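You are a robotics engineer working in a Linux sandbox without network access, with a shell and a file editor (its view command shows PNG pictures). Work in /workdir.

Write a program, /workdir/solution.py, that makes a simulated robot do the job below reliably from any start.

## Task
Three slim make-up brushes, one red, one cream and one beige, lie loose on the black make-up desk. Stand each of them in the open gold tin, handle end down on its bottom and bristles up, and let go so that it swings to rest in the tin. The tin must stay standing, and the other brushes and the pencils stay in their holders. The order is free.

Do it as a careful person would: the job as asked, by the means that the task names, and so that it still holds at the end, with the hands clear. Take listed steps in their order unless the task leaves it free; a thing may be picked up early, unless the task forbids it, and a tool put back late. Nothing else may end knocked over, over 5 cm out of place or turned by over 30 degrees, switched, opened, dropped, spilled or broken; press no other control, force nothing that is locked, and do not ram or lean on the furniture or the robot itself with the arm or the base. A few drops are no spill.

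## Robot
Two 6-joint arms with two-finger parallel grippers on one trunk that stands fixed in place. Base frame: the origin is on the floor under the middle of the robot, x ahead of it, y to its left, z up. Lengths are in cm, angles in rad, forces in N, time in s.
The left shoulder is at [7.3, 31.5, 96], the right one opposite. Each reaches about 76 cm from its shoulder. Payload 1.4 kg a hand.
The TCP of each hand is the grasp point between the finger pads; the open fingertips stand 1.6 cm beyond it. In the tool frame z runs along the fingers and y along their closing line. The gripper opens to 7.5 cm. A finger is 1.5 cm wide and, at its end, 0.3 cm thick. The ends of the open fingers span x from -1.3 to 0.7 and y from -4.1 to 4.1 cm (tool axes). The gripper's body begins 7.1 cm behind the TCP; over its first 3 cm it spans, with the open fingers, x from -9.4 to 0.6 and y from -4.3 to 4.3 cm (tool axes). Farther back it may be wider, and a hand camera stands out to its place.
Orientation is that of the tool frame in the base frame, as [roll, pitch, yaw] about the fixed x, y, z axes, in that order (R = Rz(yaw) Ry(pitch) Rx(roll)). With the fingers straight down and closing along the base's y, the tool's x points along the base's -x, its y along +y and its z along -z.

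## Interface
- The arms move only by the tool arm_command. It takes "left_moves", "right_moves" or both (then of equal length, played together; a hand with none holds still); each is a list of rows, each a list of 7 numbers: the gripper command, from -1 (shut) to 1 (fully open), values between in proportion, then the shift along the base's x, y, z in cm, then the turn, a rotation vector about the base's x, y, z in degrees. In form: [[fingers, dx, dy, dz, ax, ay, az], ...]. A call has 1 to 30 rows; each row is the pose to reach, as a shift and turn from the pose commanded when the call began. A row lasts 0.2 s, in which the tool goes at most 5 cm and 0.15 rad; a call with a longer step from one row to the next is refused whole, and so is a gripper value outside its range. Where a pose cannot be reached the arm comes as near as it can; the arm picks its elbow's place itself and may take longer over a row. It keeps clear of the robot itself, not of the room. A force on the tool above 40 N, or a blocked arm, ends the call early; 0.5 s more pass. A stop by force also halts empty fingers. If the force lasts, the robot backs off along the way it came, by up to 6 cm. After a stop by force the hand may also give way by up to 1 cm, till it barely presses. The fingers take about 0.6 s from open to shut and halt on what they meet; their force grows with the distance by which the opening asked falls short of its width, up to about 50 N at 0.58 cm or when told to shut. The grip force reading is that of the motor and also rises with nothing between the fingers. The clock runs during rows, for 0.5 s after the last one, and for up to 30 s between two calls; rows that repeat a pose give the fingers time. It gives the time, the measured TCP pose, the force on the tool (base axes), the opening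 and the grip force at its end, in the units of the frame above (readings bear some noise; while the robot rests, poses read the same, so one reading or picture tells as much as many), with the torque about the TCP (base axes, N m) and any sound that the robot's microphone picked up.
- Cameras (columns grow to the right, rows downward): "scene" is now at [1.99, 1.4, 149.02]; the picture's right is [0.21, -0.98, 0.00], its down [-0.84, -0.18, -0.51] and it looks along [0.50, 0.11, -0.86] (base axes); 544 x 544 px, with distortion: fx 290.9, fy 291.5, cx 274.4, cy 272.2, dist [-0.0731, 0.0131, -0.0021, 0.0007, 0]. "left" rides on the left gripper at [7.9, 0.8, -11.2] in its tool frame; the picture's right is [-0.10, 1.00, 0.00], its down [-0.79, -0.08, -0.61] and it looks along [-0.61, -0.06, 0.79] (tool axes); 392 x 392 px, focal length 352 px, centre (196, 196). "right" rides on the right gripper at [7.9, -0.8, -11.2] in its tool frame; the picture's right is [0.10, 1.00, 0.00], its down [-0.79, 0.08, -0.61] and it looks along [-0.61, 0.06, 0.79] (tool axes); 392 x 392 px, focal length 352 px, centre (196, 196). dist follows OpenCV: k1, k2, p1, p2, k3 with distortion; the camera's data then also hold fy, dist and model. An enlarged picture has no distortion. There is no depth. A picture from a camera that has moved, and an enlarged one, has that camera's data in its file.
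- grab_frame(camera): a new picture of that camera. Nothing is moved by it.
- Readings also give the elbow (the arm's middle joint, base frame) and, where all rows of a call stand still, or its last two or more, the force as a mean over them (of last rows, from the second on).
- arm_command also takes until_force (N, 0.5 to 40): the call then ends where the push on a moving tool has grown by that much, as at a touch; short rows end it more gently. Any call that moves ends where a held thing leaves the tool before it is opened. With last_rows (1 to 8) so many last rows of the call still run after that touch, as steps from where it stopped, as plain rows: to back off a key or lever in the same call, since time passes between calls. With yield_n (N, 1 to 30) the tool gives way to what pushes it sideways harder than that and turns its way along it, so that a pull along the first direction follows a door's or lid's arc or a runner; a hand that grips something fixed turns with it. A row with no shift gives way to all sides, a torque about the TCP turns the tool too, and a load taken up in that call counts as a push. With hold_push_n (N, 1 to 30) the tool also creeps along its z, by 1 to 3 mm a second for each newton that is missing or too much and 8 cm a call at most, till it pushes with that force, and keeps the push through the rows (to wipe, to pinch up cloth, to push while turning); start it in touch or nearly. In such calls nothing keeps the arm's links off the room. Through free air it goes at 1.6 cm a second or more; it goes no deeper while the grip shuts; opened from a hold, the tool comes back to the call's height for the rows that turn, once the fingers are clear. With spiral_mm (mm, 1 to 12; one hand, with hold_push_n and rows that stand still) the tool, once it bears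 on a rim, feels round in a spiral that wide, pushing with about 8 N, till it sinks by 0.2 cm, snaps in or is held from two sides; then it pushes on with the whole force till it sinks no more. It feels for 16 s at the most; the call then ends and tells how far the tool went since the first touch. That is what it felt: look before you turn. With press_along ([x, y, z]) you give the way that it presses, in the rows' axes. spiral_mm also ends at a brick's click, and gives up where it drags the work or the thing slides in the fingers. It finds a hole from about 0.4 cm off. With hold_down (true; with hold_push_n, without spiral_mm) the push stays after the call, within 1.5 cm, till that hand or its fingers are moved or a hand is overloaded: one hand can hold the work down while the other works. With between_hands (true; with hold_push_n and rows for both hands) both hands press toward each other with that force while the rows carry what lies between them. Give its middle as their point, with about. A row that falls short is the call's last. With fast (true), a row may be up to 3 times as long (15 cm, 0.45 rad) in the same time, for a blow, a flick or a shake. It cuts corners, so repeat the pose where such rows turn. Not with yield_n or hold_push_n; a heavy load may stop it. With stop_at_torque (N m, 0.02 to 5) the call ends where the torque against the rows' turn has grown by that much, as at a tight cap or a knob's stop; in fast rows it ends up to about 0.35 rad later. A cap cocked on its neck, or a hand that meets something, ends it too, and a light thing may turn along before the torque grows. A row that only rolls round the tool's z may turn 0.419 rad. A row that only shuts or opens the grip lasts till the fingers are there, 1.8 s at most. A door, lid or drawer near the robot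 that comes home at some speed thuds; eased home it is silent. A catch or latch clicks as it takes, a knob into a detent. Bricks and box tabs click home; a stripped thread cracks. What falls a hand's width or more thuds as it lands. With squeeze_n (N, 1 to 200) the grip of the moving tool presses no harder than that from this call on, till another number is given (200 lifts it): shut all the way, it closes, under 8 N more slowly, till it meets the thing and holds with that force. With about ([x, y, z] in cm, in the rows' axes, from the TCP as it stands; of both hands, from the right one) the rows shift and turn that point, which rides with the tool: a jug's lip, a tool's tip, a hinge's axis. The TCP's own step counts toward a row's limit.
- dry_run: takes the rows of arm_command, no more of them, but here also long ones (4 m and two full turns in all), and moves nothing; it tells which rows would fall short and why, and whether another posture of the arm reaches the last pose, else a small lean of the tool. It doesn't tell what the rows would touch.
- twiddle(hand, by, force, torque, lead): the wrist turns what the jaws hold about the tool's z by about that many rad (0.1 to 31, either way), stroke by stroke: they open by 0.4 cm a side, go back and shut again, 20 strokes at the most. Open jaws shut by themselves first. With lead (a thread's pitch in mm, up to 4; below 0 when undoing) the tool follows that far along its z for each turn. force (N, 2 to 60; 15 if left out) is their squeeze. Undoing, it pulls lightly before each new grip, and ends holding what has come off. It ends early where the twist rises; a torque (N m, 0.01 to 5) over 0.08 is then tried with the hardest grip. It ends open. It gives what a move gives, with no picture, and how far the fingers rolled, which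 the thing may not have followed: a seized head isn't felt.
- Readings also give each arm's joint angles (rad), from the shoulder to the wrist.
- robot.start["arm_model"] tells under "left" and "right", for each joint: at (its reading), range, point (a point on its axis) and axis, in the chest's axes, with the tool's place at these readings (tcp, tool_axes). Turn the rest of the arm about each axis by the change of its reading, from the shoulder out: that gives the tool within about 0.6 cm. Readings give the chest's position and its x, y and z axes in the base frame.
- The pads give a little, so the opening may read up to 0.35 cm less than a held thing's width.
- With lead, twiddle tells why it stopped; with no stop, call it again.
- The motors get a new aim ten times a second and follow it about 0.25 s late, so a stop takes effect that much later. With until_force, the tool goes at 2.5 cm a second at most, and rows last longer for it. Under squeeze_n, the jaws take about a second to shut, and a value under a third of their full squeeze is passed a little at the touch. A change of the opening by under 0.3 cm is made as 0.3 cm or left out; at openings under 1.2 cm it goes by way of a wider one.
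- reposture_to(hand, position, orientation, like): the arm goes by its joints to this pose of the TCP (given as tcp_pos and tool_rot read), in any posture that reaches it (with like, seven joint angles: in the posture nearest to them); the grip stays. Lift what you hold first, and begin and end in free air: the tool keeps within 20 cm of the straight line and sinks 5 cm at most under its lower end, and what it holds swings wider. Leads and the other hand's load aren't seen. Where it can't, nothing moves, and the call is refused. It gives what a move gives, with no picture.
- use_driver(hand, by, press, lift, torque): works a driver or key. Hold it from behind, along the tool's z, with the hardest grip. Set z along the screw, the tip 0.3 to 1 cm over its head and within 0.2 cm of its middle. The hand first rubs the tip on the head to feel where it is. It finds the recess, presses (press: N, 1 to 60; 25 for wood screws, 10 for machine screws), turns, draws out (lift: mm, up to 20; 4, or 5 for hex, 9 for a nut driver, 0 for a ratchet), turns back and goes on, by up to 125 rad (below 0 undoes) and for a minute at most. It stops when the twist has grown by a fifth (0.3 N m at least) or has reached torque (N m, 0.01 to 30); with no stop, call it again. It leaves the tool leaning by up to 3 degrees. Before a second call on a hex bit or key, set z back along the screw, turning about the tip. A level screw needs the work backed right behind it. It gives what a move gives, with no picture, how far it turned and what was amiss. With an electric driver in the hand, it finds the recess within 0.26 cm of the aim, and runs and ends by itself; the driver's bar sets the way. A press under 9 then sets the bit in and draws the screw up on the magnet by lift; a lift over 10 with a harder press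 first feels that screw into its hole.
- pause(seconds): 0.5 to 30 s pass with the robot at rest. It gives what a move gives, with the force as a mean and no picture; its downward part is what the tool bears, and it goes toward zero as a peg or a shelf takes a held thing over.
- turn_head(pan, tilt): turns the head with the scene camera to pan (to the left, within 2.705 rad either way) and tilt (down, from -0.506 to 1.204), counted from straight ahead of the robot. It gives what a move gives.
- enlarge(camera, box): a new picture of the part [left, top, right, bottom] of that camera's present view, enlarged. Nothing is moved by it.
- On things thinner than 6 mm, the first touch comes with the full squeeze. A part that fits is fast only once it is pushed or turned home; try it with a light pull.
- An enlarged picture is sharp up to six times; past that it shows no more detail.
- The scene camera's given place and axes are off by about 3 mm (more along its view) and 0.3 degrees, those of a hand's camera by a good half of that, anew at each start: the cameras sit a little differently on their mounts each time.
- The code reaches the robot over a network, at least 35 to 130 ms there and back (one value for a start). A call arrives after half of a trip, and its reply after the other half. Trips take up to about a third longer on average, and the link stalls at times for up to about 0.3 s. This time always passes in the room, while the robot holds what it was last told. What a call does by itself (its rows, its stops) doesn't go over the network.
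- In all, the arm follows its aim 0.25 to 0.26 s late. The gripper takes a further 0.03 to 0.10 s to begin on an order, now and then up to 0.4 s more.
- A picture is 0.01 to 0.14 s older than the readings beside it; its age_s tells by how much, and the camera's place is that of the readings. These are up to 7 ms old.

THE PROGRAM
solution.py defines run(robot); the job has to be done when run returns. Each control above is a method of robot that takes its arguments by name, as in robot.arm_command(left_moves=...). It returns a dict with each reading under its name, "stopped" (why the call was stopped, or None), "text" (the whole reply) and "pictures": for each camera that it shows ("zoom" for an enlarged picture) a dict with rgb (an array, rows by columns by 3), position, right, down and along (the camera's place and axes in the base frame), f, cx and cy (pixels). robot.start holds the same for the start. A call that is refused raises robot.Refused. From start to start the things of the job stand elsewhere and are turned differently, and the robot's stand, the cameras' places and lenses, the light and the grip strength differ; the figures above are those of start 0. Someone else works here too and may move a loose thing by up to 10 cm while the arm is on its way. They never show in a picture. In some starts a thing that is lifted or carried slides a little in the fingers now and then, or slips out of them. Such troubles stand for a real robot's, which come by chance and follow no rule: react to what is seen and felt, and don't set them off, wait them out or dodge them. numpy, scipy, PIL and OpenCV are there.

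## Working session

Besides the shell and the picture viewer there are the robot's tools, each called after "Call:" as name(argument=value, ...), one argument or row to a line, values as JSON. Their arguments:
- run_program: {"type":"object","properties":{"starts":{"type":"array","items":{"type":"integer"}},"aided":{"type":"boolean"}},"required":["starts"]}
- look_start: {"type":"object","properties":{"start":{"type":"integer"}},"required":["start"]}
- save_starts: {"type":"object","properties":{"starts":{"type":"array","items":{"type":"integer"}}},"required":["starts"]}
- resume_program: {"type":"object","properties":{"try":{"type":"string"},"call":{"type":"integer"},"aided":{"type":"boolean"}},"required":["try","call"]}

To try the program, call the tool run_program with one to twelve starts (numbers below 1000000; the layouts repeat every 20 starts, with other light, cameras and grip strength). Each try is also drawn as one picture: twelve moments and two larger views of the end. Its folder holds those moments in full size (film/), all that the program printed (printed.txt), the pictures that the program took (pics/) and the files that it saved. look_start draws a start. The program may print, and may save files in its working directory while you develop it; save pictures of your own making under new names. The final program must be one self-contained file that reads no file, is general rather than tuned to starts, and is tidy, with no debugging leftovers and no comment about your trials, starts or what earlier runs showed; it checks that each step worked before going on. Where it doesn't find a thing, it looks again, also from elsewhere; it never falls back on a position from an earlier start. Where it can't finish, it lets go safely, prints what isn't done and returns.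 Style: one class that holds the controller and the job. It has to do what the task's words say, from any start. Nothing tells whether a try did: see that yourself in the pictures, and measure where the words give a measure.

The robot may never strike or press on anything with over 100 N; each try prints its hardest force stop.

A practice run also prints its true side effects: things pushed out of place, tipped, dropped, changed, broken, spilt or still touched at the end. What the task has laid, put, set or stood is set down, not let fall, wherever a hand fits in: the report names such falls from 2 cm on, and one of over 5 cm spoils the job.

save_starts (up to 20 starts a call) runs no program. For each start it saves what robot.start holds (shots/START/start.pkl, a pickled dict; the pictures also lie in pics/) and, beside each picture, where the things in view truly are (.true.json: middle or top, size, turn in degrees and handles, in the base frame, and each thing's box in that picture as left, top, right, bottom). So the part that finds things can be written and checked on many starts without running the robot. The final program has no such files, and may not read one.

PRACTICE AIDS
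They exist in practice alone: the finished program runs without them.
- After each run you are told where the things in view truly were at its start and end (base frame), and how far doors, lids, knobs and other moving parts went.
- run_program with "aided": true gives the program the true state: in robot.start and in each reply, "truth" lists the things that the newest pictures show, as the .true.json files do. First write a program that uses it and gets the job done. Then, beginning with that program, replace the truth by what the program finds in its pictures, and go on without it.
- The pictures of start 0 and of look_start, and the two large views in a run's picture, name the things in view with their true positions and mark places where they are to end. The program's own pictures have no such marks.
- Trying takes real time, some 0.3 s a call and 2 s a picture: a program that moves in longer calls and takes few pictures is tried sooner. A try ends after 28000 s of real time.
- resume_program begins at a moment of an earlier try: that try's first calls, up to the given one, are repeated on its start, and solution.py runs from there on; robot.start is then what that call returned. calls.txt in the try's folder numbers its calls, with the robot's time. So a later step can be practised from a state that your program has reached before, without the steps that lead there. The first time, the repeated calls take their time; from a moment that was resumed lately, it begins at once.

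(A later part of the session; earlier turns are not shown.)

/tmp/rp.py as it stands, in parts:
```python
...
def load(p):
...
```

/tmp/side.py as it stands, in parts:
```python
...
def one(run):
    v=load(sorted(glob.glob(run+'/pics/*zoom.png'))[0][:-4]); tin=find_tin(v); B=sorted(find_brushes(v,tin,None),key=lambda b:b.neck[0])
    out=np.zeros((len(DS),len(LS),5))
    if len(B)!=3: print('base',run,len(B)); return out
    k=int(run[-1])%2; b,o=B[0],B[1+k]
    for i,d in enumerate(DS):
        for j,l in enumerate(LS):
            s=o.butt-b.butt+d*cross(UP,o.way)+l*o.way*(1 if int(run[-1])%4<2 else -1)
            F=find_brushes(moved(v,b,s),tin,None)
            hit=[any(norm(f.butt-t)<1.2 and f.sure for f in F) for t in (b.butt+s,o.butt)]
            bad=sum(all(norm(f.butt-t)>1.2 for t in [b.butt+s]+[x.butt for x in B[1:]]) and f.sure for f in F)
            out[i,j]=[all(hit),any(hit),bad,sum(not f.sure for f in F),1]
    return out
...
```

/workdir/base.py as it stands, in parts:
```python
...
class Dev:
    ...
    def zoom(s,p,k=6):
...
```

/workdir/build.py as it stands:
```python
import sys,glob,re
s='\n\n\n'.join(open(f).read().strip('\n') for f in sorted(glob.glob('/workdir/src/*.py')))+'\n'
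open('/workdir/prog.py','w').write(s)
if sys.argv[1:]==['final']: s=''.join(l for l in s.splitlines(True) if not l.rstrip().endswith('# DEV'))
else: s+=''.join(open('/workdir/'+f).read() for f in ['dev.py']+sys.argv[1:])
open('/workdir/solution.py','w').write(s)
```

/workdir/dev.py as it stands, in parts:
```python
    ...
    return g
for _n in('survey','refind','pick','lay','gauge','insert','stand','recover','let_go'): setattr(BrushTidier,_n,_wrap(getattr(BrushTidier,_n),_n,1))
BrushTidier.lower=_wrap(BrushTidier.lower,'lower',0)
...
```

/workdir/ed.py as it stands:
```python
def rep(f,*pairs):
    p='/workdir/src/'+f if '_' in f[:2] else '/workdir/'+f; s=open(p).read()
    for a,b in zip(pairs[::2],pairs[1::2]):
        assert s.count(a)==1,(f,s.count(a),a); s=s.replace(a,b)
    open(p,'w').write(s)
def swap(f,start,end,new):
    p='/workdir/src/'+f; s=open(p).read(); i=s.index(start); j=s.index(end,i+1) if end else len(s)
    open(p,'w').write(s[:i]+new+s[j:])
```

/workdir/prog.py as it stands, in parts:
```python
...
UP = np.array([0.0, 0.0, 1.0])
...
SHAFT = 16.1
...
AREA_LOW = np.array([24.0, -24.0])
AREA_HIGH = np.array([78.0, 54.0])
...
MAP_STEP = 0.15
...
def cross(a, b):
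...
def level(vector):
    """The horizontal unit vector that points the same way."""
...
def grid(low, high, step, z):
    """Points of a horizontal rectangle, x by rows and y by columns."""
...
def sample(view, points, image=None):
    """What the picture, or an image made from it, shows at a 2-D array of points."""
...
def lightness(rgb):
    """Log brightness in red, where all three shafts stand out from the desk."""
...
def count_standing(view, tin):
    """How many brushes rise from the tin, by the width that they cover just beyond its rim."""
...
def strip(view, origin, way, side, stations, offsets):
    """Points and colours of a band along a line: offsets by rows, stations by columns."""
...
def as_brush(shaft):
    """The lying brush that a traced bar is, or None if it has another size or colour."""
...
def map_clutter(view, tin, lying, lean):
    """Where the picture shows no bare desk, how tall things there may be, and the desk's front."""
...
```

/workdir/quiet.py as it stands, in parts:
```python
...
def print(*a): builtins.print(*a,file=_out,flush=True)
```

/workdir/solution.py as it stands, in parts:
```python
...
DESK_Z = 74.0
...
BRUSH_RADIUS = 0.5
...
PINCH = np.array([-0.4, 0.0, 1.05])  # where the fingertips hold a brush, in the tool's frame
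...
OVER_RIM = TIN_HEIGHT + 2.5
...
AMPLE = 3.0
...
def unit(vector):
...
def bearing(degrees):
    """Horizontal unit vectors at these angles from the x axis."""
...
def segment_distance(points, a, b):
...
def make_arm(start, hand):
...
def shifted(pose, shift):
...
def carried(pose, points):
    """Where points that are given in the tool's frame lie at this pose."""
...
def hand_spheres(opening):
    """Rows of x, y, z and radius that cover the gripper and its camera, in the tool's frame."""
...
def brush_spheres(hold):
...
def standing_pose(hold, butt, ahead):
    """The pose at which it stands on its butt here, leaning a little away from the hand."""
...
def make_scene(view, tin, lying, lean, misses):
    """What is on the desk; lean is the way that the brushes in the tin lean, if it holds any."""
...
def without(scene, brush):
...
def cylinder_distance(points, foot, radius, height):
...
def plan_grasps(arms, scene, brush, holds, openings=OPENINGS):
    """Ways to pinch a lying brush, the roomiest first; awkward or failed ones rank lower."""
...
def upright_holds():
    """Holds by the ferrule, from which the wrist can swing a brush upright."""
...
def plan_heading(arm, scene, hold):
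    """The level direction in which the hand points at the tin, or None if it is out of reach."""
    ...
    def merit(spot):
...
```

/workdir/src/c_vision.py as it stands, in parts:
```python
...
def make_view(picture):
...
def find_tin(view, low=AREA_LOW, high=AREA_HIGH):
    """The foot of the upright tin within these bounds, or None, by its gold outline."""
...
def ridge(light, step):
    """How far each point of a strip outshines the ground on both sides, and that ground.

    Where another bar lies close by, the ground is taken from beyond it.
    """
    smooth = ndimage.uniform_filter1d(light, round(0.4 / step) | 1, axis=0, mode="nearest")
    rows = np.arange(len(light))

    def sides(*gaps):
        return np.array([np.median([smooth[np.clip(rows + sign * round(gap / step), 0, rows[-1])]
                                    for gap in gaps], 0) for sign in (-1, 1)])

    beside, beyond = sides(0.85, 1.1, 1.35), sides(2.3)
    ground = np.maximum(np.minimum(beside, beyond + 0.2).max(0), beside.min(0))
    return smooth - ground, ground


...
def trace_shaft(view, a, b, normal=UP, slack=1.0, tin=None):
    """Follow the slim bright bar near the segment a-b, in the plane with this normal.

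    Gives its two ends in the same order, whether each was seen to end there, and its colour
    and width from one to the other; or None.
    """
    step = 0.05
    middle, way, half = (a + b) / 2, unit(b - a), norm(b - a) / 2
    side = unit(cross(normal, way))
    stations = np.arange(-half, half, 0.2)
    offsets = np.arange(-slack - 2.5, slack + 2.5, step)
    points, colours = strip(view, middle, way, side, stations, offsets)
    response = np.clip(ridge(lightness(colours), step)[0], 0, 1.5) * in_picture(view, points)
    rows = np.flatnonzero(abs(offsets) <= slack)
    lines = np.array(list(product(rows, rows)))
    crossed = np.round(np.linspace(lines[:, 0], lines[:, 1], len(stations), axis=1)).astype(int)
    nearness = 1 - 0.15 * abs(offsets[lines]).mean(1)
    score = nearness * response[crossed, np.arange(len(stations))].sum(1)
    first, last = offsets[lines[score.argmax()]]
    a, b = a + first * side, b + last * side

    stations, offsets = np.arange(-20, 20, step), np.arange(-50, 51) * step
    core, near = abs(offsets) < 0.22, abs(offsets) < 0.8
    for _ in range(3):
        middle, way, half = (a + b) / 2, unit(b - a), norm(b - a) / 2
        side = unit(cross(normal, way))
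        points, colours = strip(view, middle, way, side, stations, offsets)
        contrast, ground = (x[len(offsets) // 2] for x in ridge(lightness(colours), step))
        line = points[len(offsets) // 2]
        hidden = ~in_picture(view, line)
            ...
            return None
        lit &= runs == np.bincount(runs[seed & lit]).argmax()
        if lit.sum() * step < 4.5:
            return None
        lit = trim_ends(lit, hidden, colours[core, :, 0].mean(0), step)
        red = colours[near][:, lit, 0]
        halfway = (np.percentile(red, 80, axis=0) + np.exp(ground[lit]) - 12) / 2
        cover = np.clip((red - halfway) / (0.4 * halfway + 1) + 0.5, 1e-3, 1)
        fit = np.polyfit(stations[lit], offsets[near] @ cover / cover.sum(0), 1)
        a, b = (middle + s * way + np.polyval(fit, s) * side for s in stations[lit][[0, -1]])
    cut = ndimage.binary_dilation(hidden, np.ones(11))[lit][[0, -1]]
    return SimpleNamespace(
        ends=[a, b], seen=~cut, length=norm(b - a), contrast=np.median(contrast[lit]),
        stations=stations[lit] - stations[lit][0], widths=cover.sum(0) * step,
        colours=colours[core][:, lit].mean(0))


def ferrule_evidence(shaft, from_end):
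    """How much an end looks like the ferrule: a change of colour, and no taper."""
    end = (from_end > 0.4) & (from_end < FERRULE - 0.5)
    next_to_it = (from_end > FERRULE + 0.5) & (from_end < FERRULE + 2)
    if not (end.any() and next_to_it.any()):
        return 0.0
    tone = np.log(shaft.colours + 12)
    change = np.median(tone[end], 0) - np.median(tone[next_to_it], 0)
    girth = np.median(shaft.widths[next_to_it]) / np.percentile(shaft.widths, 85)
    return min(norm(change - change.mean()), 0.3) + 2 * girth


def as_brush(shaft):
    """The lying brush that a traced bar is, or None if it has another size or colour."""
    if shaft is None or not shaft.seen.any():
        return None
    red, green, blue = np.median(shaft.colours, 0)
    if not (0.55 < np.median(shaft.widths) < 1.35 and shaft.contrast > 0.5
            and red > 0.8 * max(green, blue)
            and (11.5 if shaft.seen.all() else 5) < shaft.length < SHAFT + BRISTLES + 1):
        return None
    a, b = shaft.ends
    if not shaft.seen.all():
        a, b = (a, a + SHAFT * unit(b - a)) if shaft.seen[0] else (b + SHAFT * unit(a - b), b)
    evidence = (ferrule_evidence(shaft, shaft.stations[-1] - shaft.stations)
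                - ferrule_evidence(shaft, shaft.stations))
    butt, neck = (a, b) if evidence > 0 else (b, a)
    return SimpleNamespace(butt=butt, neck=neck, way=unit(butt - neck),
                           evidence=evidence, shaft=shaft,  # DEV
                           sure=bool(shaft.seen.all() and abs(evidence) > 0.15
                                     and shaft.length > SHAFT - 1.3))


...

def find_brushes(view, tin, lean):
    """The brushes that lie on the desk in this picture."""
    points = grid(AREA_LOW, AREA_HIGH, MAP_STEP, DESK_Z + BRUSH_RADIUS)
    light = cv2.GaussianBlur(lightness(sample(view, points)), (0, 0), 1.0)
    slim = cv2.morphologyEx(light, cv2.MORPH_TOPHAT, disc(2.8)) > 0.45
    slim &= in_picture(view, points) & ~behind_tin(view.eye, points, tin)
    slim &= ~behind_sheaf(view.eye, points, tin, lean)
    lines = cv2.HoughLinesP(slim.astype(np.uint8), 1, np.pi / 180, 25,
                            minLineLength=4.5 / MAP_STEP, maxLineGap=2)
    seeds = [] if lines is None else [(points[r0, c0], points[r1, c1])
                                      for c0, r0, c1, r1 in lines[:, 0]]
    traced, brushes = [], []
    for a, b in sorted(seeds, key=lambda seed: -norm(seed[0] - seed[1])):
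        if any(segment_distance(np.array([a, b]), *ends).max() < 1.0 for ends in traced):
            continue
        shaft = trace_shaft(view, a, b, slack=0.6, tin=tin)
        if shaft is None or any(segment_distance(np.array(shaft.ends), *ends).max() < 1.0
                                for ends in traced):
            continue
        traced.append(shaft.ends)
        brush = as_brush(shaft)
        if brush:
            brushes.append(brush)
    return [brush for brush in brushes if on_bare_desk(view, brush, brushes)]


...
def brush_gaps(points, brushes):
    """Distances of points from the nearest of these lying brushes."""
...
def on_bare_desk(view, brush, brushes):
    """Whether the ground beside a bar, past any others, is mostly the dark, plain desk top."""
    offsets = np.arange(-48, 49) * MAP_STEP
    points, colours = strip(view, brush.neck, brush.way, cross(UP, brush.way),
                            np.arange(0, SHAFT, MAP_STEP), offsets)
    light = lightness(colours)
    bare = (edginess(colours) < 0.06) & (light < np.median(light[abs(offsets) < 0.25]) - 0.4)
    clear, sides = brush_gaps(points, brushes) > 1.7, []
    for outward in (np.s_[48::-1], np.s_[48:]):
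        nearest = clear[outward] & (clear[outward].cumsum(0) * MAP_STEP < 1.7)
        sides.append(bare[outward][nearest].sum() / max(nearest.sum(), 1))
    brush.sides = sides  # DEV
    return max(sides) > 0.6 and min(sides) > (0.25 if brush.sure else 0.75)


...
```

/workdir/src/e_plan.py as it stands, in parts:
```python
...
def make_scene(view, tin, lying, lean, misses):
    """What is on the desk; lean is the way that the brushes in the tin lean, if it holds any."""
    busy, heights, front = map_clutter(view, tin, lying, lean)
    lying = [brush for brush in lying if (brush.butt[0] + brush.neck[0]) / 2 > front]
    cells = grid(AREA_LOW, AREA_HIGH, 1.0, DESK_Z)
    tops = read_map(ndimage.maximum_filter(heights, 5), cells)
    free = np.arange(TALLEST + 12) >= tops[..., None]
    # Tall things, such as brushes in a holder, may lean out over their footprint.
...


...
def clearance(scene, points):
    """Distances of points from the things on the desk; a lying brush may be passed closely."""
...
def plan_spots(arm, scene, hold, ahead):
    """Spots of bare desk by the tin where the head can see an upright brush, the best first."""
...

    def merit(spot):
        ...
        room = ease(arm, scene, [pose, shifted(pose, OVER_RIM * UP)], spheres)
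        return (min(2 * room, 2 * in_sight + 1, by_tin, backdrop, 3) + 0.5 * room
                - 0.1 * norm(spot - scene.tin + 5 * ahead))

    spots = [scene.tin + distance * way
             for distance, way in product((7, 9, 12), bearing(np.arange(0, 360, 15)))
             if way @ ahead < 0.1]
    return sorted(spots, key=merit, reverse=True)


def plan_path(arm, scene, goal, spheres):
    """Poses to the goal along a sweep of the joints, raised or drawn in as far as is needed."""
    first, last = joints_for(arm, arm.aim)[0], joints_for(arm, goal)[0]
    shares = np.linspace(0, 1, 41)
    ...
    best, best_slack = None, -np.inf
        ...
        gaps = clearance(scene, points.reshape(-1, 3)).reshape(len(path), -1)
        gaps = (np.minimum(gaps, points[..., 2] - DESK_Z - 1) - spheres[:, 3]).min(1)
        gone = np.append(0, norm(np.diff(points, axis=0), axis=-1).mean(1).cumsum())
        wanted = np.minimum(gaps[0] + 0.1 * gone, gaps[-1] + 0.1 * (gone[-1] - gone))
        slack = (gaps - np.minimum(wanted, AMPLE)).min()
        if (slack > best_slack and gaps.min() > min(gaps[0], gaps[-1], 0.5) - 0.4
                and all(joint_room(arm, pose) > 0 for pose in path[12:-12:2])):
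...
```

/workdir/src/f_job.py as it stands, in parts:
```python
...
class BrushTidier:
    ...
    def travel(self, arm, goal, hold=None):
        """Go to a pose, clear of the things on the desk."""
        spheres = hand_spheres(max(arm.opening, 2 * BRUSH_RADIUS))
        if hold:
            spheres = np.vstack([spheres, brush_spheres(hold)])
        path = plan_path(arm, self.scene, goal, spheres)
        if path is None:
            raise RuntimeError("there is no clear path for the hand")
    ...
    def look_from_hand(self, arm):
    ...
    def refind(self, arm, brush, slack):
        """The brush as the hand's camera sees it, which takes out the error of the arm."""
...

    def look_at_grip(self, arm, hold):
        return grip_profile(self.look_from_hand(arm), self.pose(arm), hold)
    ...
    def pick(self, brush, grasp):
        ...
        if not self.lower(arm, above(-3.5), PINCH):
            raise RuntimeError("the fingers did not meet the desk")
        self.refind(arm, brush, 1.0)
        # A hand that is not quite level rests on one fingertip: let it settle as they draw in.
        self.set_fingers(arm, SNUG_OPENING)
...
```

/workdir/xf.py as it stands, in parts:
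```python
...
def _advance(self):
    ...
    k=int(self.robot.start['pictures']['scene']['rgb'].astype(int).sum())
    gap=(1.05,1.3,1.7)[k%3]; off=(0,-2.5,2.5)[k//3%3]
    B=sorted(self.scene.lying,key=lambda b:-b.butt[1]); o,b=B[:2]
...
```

```bash
cd /workdir && python - <<'E'
from ed import *
rep('e_plan.py','''def plan_path(arm, scene, goal, spheres):
    """Poses to the goal along a sweep of the joints, raised or drawn in as far as is needed."""
''','''def plan_path(arm, scene, goal, hold):
    """Poses to the goal along a sweep of the joints, raised or drawn in as far as is needed."""
    spheres = hand_spheres(max(arm.opening, 2 * BRUSH_RADIUS))
    ample = np.full(len(spheres), AMPLE)
    if hold:
        # The farther from the fingers, the less surely a held brush's place is known.
        brush = brush_spheres(hold)
        spheres = np.vstack([spheres, brush])
        ample = np.append(ample, AMPLE + 0.2 * norm(brush[:, :3] - PINCH, axis=1))
''',
'''        gaps = (np.minimum(gaps, points[..., 2] - DESK_Z - 1) - spheres[:, 3]).min(1)
        gone = np.append(0, norm(np.diff(points, axis=0), axis=-1).mean(1).cumsum())
''','''        gaps = np.minimum(gaps, points[..., 2] - DESK_Z - 1) - spheres[:, 3]
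        gone = np.append(0, norm(np.diff(points, axis=0), axis=-1).mean(1).cumsum())[:, None]
''',
'np.minimum(wanted, AMPLE)','np.minimum(wanted, ample)',
'gaps.min() > min(gaps[0], gaps[-1], 0.5) - 0.4','gaps.min() > min(gaps[[0, -1]].min(), 0.5) - 0.4',
'product((7, 9, 12), bearing','product((9.5, 12, 15), bearing',
'''        return (min(2 * room, 2 * in_sight + 1, by_tin, backdrop, 3) + 0.5 * room
''','''        berth = clearance(scene, handle).min() - 2
        return (min(2 * room, 2 * in_sight + 1, by_tin, backdrop, berth, 3) + 0.5 * room
''',
'''    return sorted(spots, key=merit, reverse=True)''','''    plan_spots.merit = merit  # DEV
    return sorted(spots, key=merit, reverse=True)''')
rep('f_job.py','''        spheres = hand_spheres(max(arm.opening, 2 * BRUSH_RADIUS))
        if hold:
            spheres = np.vstack([spheres, brush_spheres(hold)])
        path = plan_path(arm, self.scene, goal, spheres)
''','''        path = plan_path(arm, self.scene, goal, hold)
''',
'''    def look_at_grip(''','''    def check_place(self, arm, brush):
        """Make sure that the brush lies between the fingers, whose shadow may hide its end."""
        shaft = trace_shaft(self.look_from_hand(arm), brush.neck, brush.butt)
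        if shaft is None or brush_gaps(np.array(shaft.ends), [brush]).max() > 2.2:
            raise RuntimeError("the brush is no longer between the fingers")

    def look_at_grip(''',
'''did not meet the desk")
        self.refind(arm, brush, 1.0)
''','''did not meet the desk")
        self.check_place(arm, brush)
''')
rep('c_vision.py','''        fit = np.polyfit(stations[lit], offsets[near] @ cover / cover.sum(0), 1)
''','''        # Where the bar touches another, go by its free edge.
        touching = (cover[-1] > 0.5).astype(int) - (cover[0] > 0.5)
        excess = np.maximum(cover.sum(0) * step - 2 * BRUSH_RADIUS, 0) * touching
        fit = np.polyfit(stations[lit], offsets[near] @ cover / cover.sum(0) - excess / 2, 1)
''','widths=cover.sum(0) * step,','widths=cover.sum(0) * step - abs(excess),',
'''        if any(segment_distance(np.array([a, b]), *ends).max() < 1.0 for ends in traced):
            continue
        shaft = trace_shaft(view, a, b, slack=0.6, tin=tin)
        if shaft is None or any(segment_distance(np.array(shaft.ends), *ends).max() < 1.0
                                for ends in traced):
            continue
''','''        shaft = trace_shaft(view, a, b, slack=0.45, tin=tin) if is_new(a, b) else None
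        if shaft is None or not is_new(*shaft.ends):
            continue
''',
'''    traced, brushes = [], []
''','''    traced, brushes = [], []

    def is_new(a, b):
        line = np.linspace(a, b, 3)
        return not any((segment_distance(line, *ends) < [1.0, 0.6, 1.0]).all() for ends in traced)

''')
E
python build.py && cp final_v1.py solution.py
cat > /tmp/pair.py <<'E'
exec(open('/tmp/rp.py').read())
import pickle,glob,time
ims=[]
for f in sorted(x for g in sys.argv[1:] for x in glob.glob('/workdir/runs/'+g+'/log.pkl')):
    L=pickle.load(open(f,'rb')); f0=[e for e in L if e['cam']=='zoom'][0]['pic']['f']; seen=set()
    for e in L:
        if e['cam']!='zoom' or abs(e['pic']['f']-f0)>20: continue
        T=[np.array(t['centre']) for n,t in e['T'].items() if 'brush' in n and t['centre'][2]<75.5]
        g=min([abs(a[0]-b[0]) for a in T for b in T if a is not b and abs(a[1]-b[1])<12],default=9)
        if g>3 or str(T) in seen: continue
        seen.add(str(T)); v=make_view(e['pic']); tin=find_tin(v); t=time.process_time(); B=find_brushes(v,tin,bearing(0.) if len(T)<3 else None)
        print(f[14:-8],e['n'],'gap %.1f'%g,len(T),[(np.round(b.butt[:2],1).tolist(),np.round(b.neck[:2],1).tolist(),int(b.sure)) for b in B],'%.1fs'%(time.process_time()-t))
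E
python /tmp/pair.py '024*'
```

```text
024_start107 38 gap 1.8 3 [([46.2, 33.7], [46.7, 16.8], 1), ([44.7, 31.2], [44.7, 15.1], 1), ([46.8, 12.7], [46.9, -3.1], 1)] 0.8s
024_start107 62 gap 1.8 3 [([44.7, 31.2], [44.7, 15.1], 1), ([46.2, 33.7], [46.7, 16.8], 1), ([39.8, 22.8], [40.2, 7.1], 1)] 0.7s
024_start107 117 gap 1.8 2 [([44.7, 31.2], [44.7, 15.1], 1), ([46.2, 33.7], [46.7, 16.8], 1)] 0.7s
024_start108 41 gap 2.1 3 [([45.8, 32.8], [46.1, 16.0], 1), ([43.9, 30.4], [43.9, 14.4], 1), ([46.5, 11.9], [46.7, -3.9], 1)] 0.9s
024_start108 66 gap 2.1 3 [([45.8, 32.8], [46.1, 16.0], 1), ([43.9, 30.4], [43.9, 14.4], 1), ([36.8, 23.1], [37.7, 7.4], 1)] 1.0s
024_start108 120 gap 2.1 2 [([45.8, 32.8], [46.1, 16.1], 1), ([43.9, 30.4], [43.9, 14.4], 1)] 1.0s
024_start108 135 gap 2.3 2 [([45.8, 32.8], [46.5, 16.0], 1), ([43.9, 30.4], [43.9, 14.4], 1)] 0.9s
024_start109 40 gap 1.8 3 [([51.9, 33.6], [52.0, 16.6], 1), ([50.1, 35.8], [50.1, 19.8], 1), ([52.8, 12.5], [52.8, -3.4], 1)] 0.5s
024_start109 66 gap 1.8 3 [([51.9, 33.6], [52.0, 16.6], 1), ([50.1, 35.8], [50.1, 19.8], 1), ([46.0, 27.1], [46.2, 11.2], 1)] 0.8s
024_start109 121 gap 1.8 2 [([51.9, 33.5], [52.0, 16.5], 1), ([50.1, 35.8], [50.1, 19.9], 1)] 0.8s
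024_start109 135 gap 2.4 2 [([52.2, 33.6], [52.8, 16.6], 1), ([50.1, 35.8], [50.1, 19.7], 1)] 0.6s
024_start110 42 gap 1.2 3 [([47.4, 12.3], [47.7, -3.6], 1), ([46.4, 33.4], [46.6, 16.4], 1), ([45.3, 30.4], [45.6, 14.3], 1)] 0.6s
024_start110 66 gap 1.2 3 [([39.2, 25.4], [40.3, 9.6], 1), ([46.4, 33.4], [46.5, 16.5], 1), ([45.2, 30.4], [45.4, 14.3], 1)] 0.7s
024_start110 149 gap 1.2 2 [([46.5, 33.3], [46.2, 19.3], 0), ([45.3, 30.4], [45.4, 14.3], 1), ([46.4, 33.3], [46.6, 16.4], 1)] 0.7s
024_start111 49 gap 1.9 3 [([46.4, 33.6], [46.5, 16.7], 1), ([45.1, 31.1], [44.1, 15.0], 1), ([47.3, 12.6], [47.4, -3.3], 1)] 1.0s
024_start111 75 gap 1.9 3 [([46.4, 33.6], [46.5, 16.7], 1), ([40.7, 22.2], [41.1, 6.4], 1), ([45.1, 31.1], [44.1, 15.0], 1)] 0.9s
024_start111 132 gap 1.9 2 [([46.4, 33.6], [46.5, 16.7], 1)] 0.9s
024_start111 147 gap 2.4 2 [([46.6, 33.6], [47.2, 16.7], 1), ([45.1, 31.0], [44.1, 15.0], 1)] 0.8s
024_start111 168 gap 2.0 2 [([29.5, 34.9], [28.7, 16.5], 1), ([46.6, 33.6], [47.2, 16.7], 1)] 0.8s
024_start111 185 gap 0.9 2 [([46.7, 33.6], [47.1, 16.6], 1), ([45.8, 30.8], [46.2, 14.7], 1)] 0.8s
```

```bash
cd /workdir && python - <<'E'
exec(open('/tmp/rp.py').read())
import pickle, prog
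ims=[]
ts=prog.trace_shaft
for r,n in (('110',149),('111',132),('111',168)):
    e=[e for e in pickle.load(open(f'/workdir/runs/024_start{r}/log.pkl','rb')) if e['n']==n][0]
    v=make_view(e['pic']); tin=find_tin(v); print('==',r,n)
    def spy(view,a,b,**k):
        s=ts(view,a,b,**k)
        if 42<a[0]<49 and 12<a[1]<36: print(' seed',a[:2],b[:2],'->',s and (s.ends[0][:2],s.ends[1][:2],round(s.length,1),round(float(np.median(s.widths)),2),bool(as_brush(s))))
        return s
    prog.trace_shaft=spy; B=prog.find_brushes(v,tin,bearing(0.)); print(' front',map_clutter(v,tin,B,bearing(0.))[2],[(b.butt[0].round(1),np.round(b.sides,2),round(float(b.shaft.contrast),2),np.median(b.shaft.colours,0)) for b in B])
    ims.append(sample(v,grid([24,8],[52,40],0.07,74.5))[::-1,::-1,::-1].astype(np.uint8))
cv2.imwrite('/workdir/my/p3.png',np.hstack(ims))
E
```

```text
== 110 149
 seed [45.75 14.25] [46.65 33.3 ] -> (array([46.17, 19.35]), array([46.52, 33.34]), np.float64(14.0), 1.0, True)
 seed [45.6  14.55] [46.5 33.3] -> (array([46.15, 19.34]), array([46.52, 33.34]), np.float64(14.0), 1.0, True)
 seed [45.45 13.35] [45.15 30.3 ] -> (array([45.39, 14.28]), array([45.26, 30.38]), np.float64(16.1), 1.0, True)
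 seed [46.2 17.1] [46.8 30. ] -> (array([46.6 , 16.45]), array([46.42, 33.34]), np.float64(16.9), 1.0, True)
 front 31.199999999999932 [(np.float64(46.5), array([0.96, 0.98]), 0.75, array([254.25, 252.93, 241.01], dtype=float32)), (np.float64(45.3), array([0.96, 0.98]), 0.76, array([254.99, 254.52, 243.14], dtype=float32)), (np.float64(46.4), array([0.96, 0.98]), 0.78, array([254.91, 254.54, 249.16], dtype=float32))]
== 111 132
 seed [46.5 15. ] [46.5 33.6] -> (array([46.46, 16.7 ]), array([46.41, 33.6 ]), np.float64(16.9), 1.04, True)
 seed [46.65 15.15] [46.65 33.6 ] -> (array([46.46, 16.7 ]), array([46.41, 33.6 ]), np.float64(16.9), 1.04, True)
 seed [46.35 15.  ] [46.35 32.1 ] -> (array([46.46, 16.7 ]), array([46.41, 33.6 ]), np.float64(16.9), 1.04, True)
 seed [43.8  17.85] [44.85 30.9 ] -> (array([44.14, 15.04]), array([44.72, 25.47]), np.float64(10.5), 1.1, False)
 seed [43.95 18.15] [45.  30.9] -> (array([44.13, 15.02]), array([44.72, 25.46]), np.float64(10.5), 1.1, False)
 seed [44.1  14.85] [45.3  26.55] -> (array([44.13, 15.01]), array([44.72, 25.44]), np.float64(10.5), 1.1, False)
 seed [43.8  16.05] [45.3 27.6] -> (array([44.13, 15.02]), array([44.72, 25.45]), np.float64(10.5), 1.1, False)
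 seed [44.85 24.6 ] [45.15 31.05] -> (array([44.13, 15.02]), array([44.73, 25.56]), np.float64(10.6), 1.09, False)
 front 30.749999999999936 [(np.float64(46.4), array([0.96, 0.29]), 0.96, array([255.  , 254.83, 231.44], dtype=float32))]
== 111 168
 seed [44.4 14.7] [45.75 30.75] -> (array([44.28, 14.79]), array([45.17, 25.9 ]), np.float64(11.2), 1.1, False)
 seed [43.95 14.85] [45.6  30.75] -> (array([44.28, 14.76]), array([45.18, 25.92]), np.float64(11.2), 1.1, False)
 seed [43.95 15.15] [45.3 30.6] -> (array([44.28, 14.75]), array([45.17, 25.91]), np.float64(11.2), 1.1, False)
 seed [45.15 18.15] [46.05 30.75] -> (array([44.28, 14.75]), array([45.17, 25.91]), np.float64(11.2), 1.1, False)
 seed [46.65 18.3 ] [47.25 30.45] -> (array([47.19, 16.7 ]), array([46.64, 33.6 ]), np.float64(16.9), 1.06, True)
 front 30.29999999999994 [(np.float64(29.5), array([0.65, 0.77]), 0.52, array([127.48, 110.77,  93.4 ], dtype=float32)), (np.float64(46.6), array([0.98, 0.29]), 1.0, array([255.  , 254.73, 233.97], dtype=float32))]
```

View /workdir/my/p3.png

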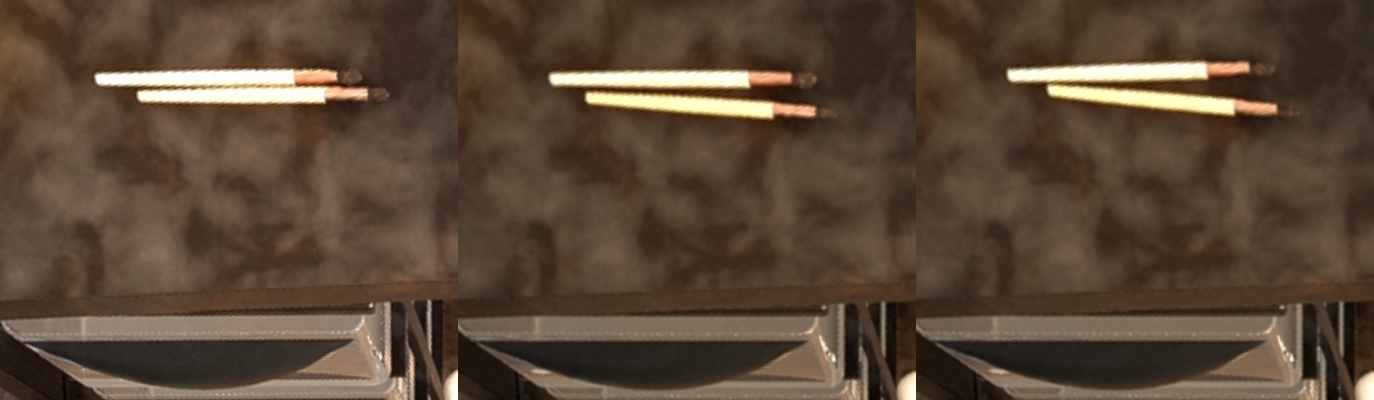

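```bash
cd /workdir && python - <<'E'
from ed import *
rep('c_vision.py','sides(2.3)','sides(2.75)','-slack - 2.5, slack + 2.5','-slack - 3, slack + 3','np.arange(-50, 51) * step','np.arange(-60, 61) * step',
'''    traced, brushes = [], []

    def is_new(a, b):
        line = np.linspace(a, b, 3)
        return not any((segment_distance(line, *ends) < [1.0, 0.6, 1.0]).all() for ends in traced)

''','''    traced, brushes = [], []
''',
'''        shaft = trace_shaft(view, a, b, slack=0.45, tin=tin) if is_new(a, b) else None
        if shaft is None or not is_new(*shaft.ends):
            continue
''','''        if any(is_part_of(ends, a, b) for ends in traced):
            continue
        shaft = trace_shaft(view, a, b, slack=0.45, tin=tin)
        if shaft is None or any(is_part_of(ends, *shaft.ends) for ends in traced):
            continue
''',
'''            brushes.append(brush)
''','''            brushes = [brush] + [other for other in brushes
                                 if not is_part_of(shaft.ends, other.neck, other.butt)]
''',
'def find_brushes(','''def is_part_of(ends, a, b):
    """Whether the segment a-b runs within the bar that has these ends."""
    return (segment_distance(np.linspace(a, b, 3), *ends) < [1.0, 0.6, 1.0]).all()


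def find_brushes(''')
rep('e_plan.py','/ 2 > front]','/ 2 > front + 1]')
E
python build.py && cp final_v1.py solution.py; python /tmp/pair.py '024*11[01]' | cut -c1-170
sed -i "s/F=find_brushes(moved(v,b,s),tin,None)/F=[f for f in find_brushes(moved(v,b,s),tin,None) if f.butt[0]>B[0].butt[0]-7]/; s/^DS=.*/DS=(1.0,1.2,1.45,1.7,2.0,2.6); LS=(0,3,7)/" /tmp/side.py; time OMP_NUM_THREADS=1 OPENBLAS_NUM_THREADS=1 python /tmp/side.py
```

```text
024_start110 42 gap 1.2 3 [([45.3, 30.4], [45.6, 14.3], 1), ([46.4, 33.4], [46.6, 16.4], 1), ([47.4, 12.3], [47.7, -3.6], 1)] 0.7s
024_start110 66 gap 1.2 3 [([45.2, 30.4], [45.4, 14.3], 1), ([46.4, 33.4], [46.6, 16.5], 1), ([39.2, 25.4], [40.3, 9.6], 1)] 0.8s
024_start110 149 gap 1.2 2 [([46.4, 33.3], [46.6, 16.4], 1), ([45.3, 30.4], [45.4, 14.3], 1)] 0.8s
024_start111 49 gap 1.9 3 [([47.3, 12.6], [47.4, -3.3], 1), ([45.1, 31.1], [44.1, 15.0], 1), ([46.4, 33.6], [46.5, 16.7], 1)] 1.1s
024_start111 75 gap 1.9 3 [([40.7, 22.3], [41.1, 6.4], 1), ([45.1, 31.1], [44.1, 15.0], 1), ([46.4, 33.6], [46.5, 16.7], 1)] 1.1s
024_start111 132 gap 1.9 2 [([45.1, 31.1], [44.1, 15.0], 1), ([46.4, 33.6], [46.5, 16.7], 1)] 1.2s
024_start111 147 gap 2.4 2 [([45.1, 31.1], [44.1, 15.0], 1), ([46.6, 33.6], [47.2, 16.7], 1)] 1.2s
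024_start111 168 gap 2.0 2 [([46.6, 33.6], [47.2, 16.7], 1), ([29.5, 34.7], [28.7, 16.5], 1), ([45.7, 30.8], [44.2, 14.8], 1)] 1.2s
024_start111 185 gap 0.9 2 [([45.8, 30.8], [46.2, 14.7], 1), ([46.7, 33.6], [47.1, 16.6], 1)] 1.2s
base /workdir/runs/015_start1006 4
base /workdir/runs/016_start1013 4
base /workdir/runs/015_start1003 4
gap  | both any wrong unsure n  for lengthwise offsets (0, 3, 7)
1.0 [15 15  1  4 16] [ 7  8  0  1 16] [ 1  5  0  0 16]
1.2 [16 16  0  2 16] [14 16  0  2 16] [11 16  0  0 16]
1.45 [16 16  0  0 16] [16 16  0  0 16] [11 16  0  0 16]
1.7 [16 16  0  0 16] [16 16  0  0 16] [13 16  0  0 16]
2.0 [16 16  0  0 16] [16 16  0  0 16] [16 16  0  0 16]
2.6 [16 16  0  0 16] [16 16  0  0 16] [16 16  0  0 16]
real	2m57.057s
user	5m47.295s
sys	0m3.321s
```

```bash
cd /workdir && time OMP_NUM_THREADS=1 OPENBLAS_NUM_THREADS=1 timeout 570 python /tmp/fr.py '01[0-6]_*' | sed 's/np.float64//g; s#/pics/# #; s/_zoom.png//' > /tmp/fr.out; head -1 /tmp/fr.out; wc -l /tmp/fr.out; awk 'NR>1 && $4>-2' /tmp/fr.out | head -40
```

```text
557 same; least front margins [(4.0), (4.2), (6.6), (6.8), (6.8), (6.8)] least sides [(0.76), (0.76), (0.76), (0.8), (0.81), (0.84), (0.84), (0.84)]
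62 /tmp/fr.out
new 010_start62 210 0.4 [ 30.2  -16.83] True [0.52 0.81]
new 010_start65 005 -1.8 [28.89 34.87] True [0.58 0.84]
new 010_start67 216 -1.6 [28.87 35.07] True [0.67 0.82]
new 011_start69 020 9.0 [45.06 21.79] False [0.76 0.98]
new 012_start66 020 9.3 [39.46 21.6 ] False [0.75 0.98]
new 012_start73 035 8.6 [39.65 22.4 ] False [0.98 0.76]
new 014_start76 138 0.2 [ 30.15 -16.75] True [0.53 0.9 ]
new 014_start77 174 -1.5 [28.15 27.34] True [0.75 0.6 ]
new 015_start1003 016 12.9 [43.53 13.52] True [1.   0.98]
new 015_start1003 230 0.1 [ 30.4  -15.39] True [0.56 0.87]
new 015_start1008 016 13.6 [43.84 25.8 ] True [0.93 0.96]
new 016_start1012 169 -0.9 [29.42 34.11] True [0.66 0.81]
new 016_start1013 005 -1.7 [29.31 34.19] True [0.72 0.8 ]
new 016_start1016 099 0.2 [ 29.94 -16.66] True [0.53 0.86]
new 016_start1018 160 -1.3 [29.27 34.65] True [0.36 0.79]
real	5m38.961s
user	10m13.402s
sys	0m12.775s
```

```bash
cd /workdir && cat > /tmp/ft.py <<'E'
exec(open('/tmp/rp.py').read())
import glob,pickle
from multiprocessing import Pool
def one(z):
    v=load(z); tin=find_tin(v)
    if tin is None: tin=np.array([90.,0,74]); lean=None
    else: lean=level(tin-np.array([7.3,31.5,96])) if count_standing(v,tin) else None
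    out=[]; B=find_brushes(v,tin,lean)
    desk=np.median(lightness(sample(v,grid(AREA_LOW,AREA_HIGH,1.0,74.))))
    for b in B:
        s=b.shaft; off=np.arange(-48,49)*MAP_STEP
        P,C=strip(v,b.neck,b.way,cross(UP,b.way),np.arange(0,SHAFT,MAP_STEP),off); L=lightness(C); top=np.median(L[abs(off)<.25])
        g=brush_gaps(P,B); d=[(L<top-0.4)[(g>0.8)&(g<1.7)&(sg*off[:,None]>0)].mean() for sg in(-1,1)]
        fe=s.stations[-1]-s.stations if b.evidence>0 else s.stations; t=np.log(s.colours+12)
        ch=np.median(t[(fe>.4)&(fe<2.5)],0)-np.median(t[(fe>3.5)&(fe<5)],0)
        out.append((z[14:],b.butt[0],b.sure,s.contrast,top-desk,min(d),norm(ch-ch.mean()),min(b.sides),sum(b.sides)))
    return out
if __name__=='__main__':
    Z=sorted({'/workdir/runs/%s/pics/%s_zoom'%tuple(l.split()[1:3]) for l in open('/tmp/fr.out') if l.startswith('new')}|{sorted(glob.glob(r+'/pics/*zoom.png'))[0][:-4] for r in glob.glob('/workdir/runs/01[0-6]_*')})
    R=sum(Pool(2).map(one,Z),[]); pickle.dump(R,open('/tmp/ft.pkl','wb'))
    for name,A in (('false',[r for r in R if r[1]<32]),('true',[r for r in R if r[1]>=32 and r[2]])):
        print(name,len(A))
        for k,n in enumerate(('contrast','over desk','dark rim','ferrule','min side','sum sides')): print('  ',n,np.percentile([r[3+k] for r in A],[0,2,10,50,90,98,100]))
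E
time OMP_NUM_THREADS=1 OPENBLAS_NUM_THREADS=1 python /tmp/ft.py
```

```text
false 56
   contrast [0.5  0.5  0.53 0.88 0.92 0.94 0.94]
   over desk [0.48 0.51 0.55 0.58 0.62 0.73 0.73]
   dark rim [0.67 0.69 0.72 0.81 0.83 0.84 0.85]
   ferrule [0.   0.   0.   0.01 0.05 0.05 0.05]
   min side [0.34 0.35 0.36 0.38 0.59 0.67 0.72]
   sum sides [0.99 1.03 1.06 1.12 1.43 1.51 1.52]
true 207
   contrast [0.83 0.93 0.97 1.28 1.37 1.52 1.57]
   over desk [0.8  0.96 1.   1.19 1.46 1.53 1.54]
   dark rim [1. 1. 1. 1. 1. 1. 1.]
   ferrule [0.09 0.13 0.18 0.31 0.36 0.4  0.43]
   min side [0.86 0.91 0.93 0.96 0.97 0.98 0.98]
   sum sides [1.82 1.86 1.89 1.93 1.97 1.98 1.98]
real	1m13.109s
user	2m17.092s
sys	0m3.838s
```

```bash
cd /workdir && python - <<'E'
from ed import *
rep('c_vision.py','''def ferrule_evidence(shaft, from_end):
    """How much an end looks like the ferrule: a change of colour, and no taper."""''','''def ferrule_signs(shaft, from_end):
    """Two signs that an end is the ferrule: a change of colour, and no taper."""''',
'''        return 0.0
    tone = np.log(shaft.colours''','''        return 0.0, 0.0
    tone = np.log(shaft.colours''',
', 0.3) + 2 * girth',', 0.3), 2 * girth',
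'''    evidence = (ferrule_evidence(shaft, shaft.stations[-1] - shaft.stations)
                - ferrule_evidence(shaft, shaft.stations))
    butt, neck = (a, b) if evidence > 0 else (b, a)
    return SimpleNamespace(butt=butt, neck=neck, way=unit(butt - neck),
''','''    at_a = ferrule_signs(shaft, shaft.stations)
    at_b = ferrule_signs(shaft, shaft.stations[-1] - shaft.stations)
    evidence = sum(at_b) - sum(at_a)
    butt, neck, tint = (a, b, at_b[0]) if evidence > 0 else (b, a, at_a[0])
    return SimpleNamespace(butt=butt, neck=neck, way=unit(butt - neck), two_tone=tint > 0.08,
''',
'(0.25 if brush.sure else 0.75)','(0.25 if brush.sure and brush.two_tone else 0.75)')
E
python build.py && cp final_v1.py solution.py
cat > /tmp/pp.py <<'E'
exec(open('/tmp/rp.py').read())
import glob,pickle,time,prog,final_v1 as old
from multiprocessing import Pool
S=pickle.load(open('/workdir/shots/0/start.pkl','rb'))
def one(z):
    v=load(z); tin=find_tin(v); arm=make_arm(S,'left'); n=count_standing(v,tin)
    lean=level(tin-arm.points[0]) if n else None
    sc=make_scene(v,tin,find_brushes(v,tin,lean),lean,[])
    for b in sorted(sc.lying,key=lambda b:b.neck[0]):
        s=without(sc,b); g=plan_grasps([arm],s,b,upright_holds())[0]
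        if g.ease<=1.6: continue
        h=g.hold; ah=plan_heading(arm,s,h); arm.opening=0; out=[]
        for M in (old,prog):
            sp=M.plan_spots(arm,s,h,ah); s1=sp[0]; s2=next(x for x in sp if norm(x-s1)>4)
            for start,spot in ((shifted(g.pose,4.5*UP),s1),(standing_pose(h,s1+OVER_RIM*UP,ah),s2)):
                arm.aim=start; t=time.process_time(); H=hand_spheres(1.)
                P=M.plan_path(arm,s,shifted(standing_pose(h,spot,ah),6*UP),h if M is prog else np.vstack([H,brush_spheres(h)]))
                t=time.process_time()-t
                if P is None: print('no path',z,M.__name__); return
                butt=np.array([carried(p,h.butt) for p in P])
                out+=[norm(spot-tin),cylinder_distance(butt,tin,3.1,8.2).min(),clearance(s,butt).min(),min((clearance(s,carried(p,H[:,:3]))-H[:,3]).min() for p in P),butt[:,2].max()-74,t]
        return z[14:],out+[plan_spots.merit(s1),plan_spots.merit(s2)]
if __name__=='__main__':
    Z=[]
    for r in sorted(glob.glob('/workdir/runs/01[56]_*')+glob.glob('/workdir/runs/024_*')):
        Z+=[z[:-4] for z in sorted(glob.glob(r+'/pics/*zoom.png')) if json.load(open(z[:-4]+'.json'))['f']<850]
    R=[r for r in Pool(2).map(one,Z) if r]; A=np.array([r[1] for r in R]); print(len(A))
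    for i,n in enumerate([a+' '+b for a in('old1','old2','new1','new2') for b in('dist','tin','butt clear','hand clear','height','cpu')]+['merit1','merit2']): print('%-16s'%n,np.percentile(A[:,i],[0,5,50,95,100]))
E
time OMP_NUM_THREADS=1 OPENBLAS_NUM_THREADS=1 timeout 560 python /tmp/pp.py
```

```text
92
old1 dist        [ 7.  7.  9. 12. 12.]
old1 tin         [3.63 3.8  5.9  8.9  8.9 ]
old1 butt clear  [1.58 3.78 5.9  8.9  8.9 ]
old1 hand clear  [ 2.53  2.76  4.54  7.07 10.21]
old1 height      [ 6.    6.    6.23  9.48 19.99]
old1 cpu         [0.01 0.01 0.02 0.03 0.06]
old2 dist        [ 7.  7.  9. 12. 12.]
old2 tin         [3.36 3.84 5.77 8.38 8.46]
old2 butt clear  [3.36 3.84 5.46 8.28 8.39]
old2 hand clear  [ 2.27  2.8   6.52 10.38 11.19]
old2 height      [10.7 10.7 10.7 11.9 12. ]
old2 cpu         [0.01 0.01 0.01 0.02 0.03]
new1 dist        [ 9.5  9.5  9.5 15.  15. ]
new1 tin         [ 3.81  5.61  6.4  11.9  11.9 ]
new1 butt clear  [ 1.58  4.87  6.4  10.55 11.9 ]
new1 hand clear  [2.53 2.77 4.85 8.01 9.78]
new1 height      [ 6.6   7.13  9.11 11.7  12.01]
new1 cpu         [0.02 0.02 0.03 0.05 0.07]
new2 dist        [ 9.5  9.5  9.5 15.  15. ]
new2 tin         [5.89 5.93 6.4  9.24 9.24]
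new2 butt clear  [3.41 4.17 6.05 9.24 9.24]
new2 hand clear  [ 2.04  3.5   5.1   9.6  11.19]
new2 height      [10.7  10.7  10.7  10.7  12.01]
new2 cpu         [0.01 0.01 0.01 0.04 0.06]
merit1           [1.33 1.59 3.51 3.95 4.  ]
merit2           [0.88 1.29 3.3  3.71 3.8 ]
real	2m30.599s
user	4m41.179s
sys	0m5.950s
```

```bash
cd /workdir && sed -i "s/'survey','refind','pick'/'survey','refind','check_place','pick'/" dev.py && sed -i 's/gap=(1.05,1.3,1.7)/gap=(0.6,0.9,1.3)/' xf.py && python build.py xf.py
```

```text
(no output)
```

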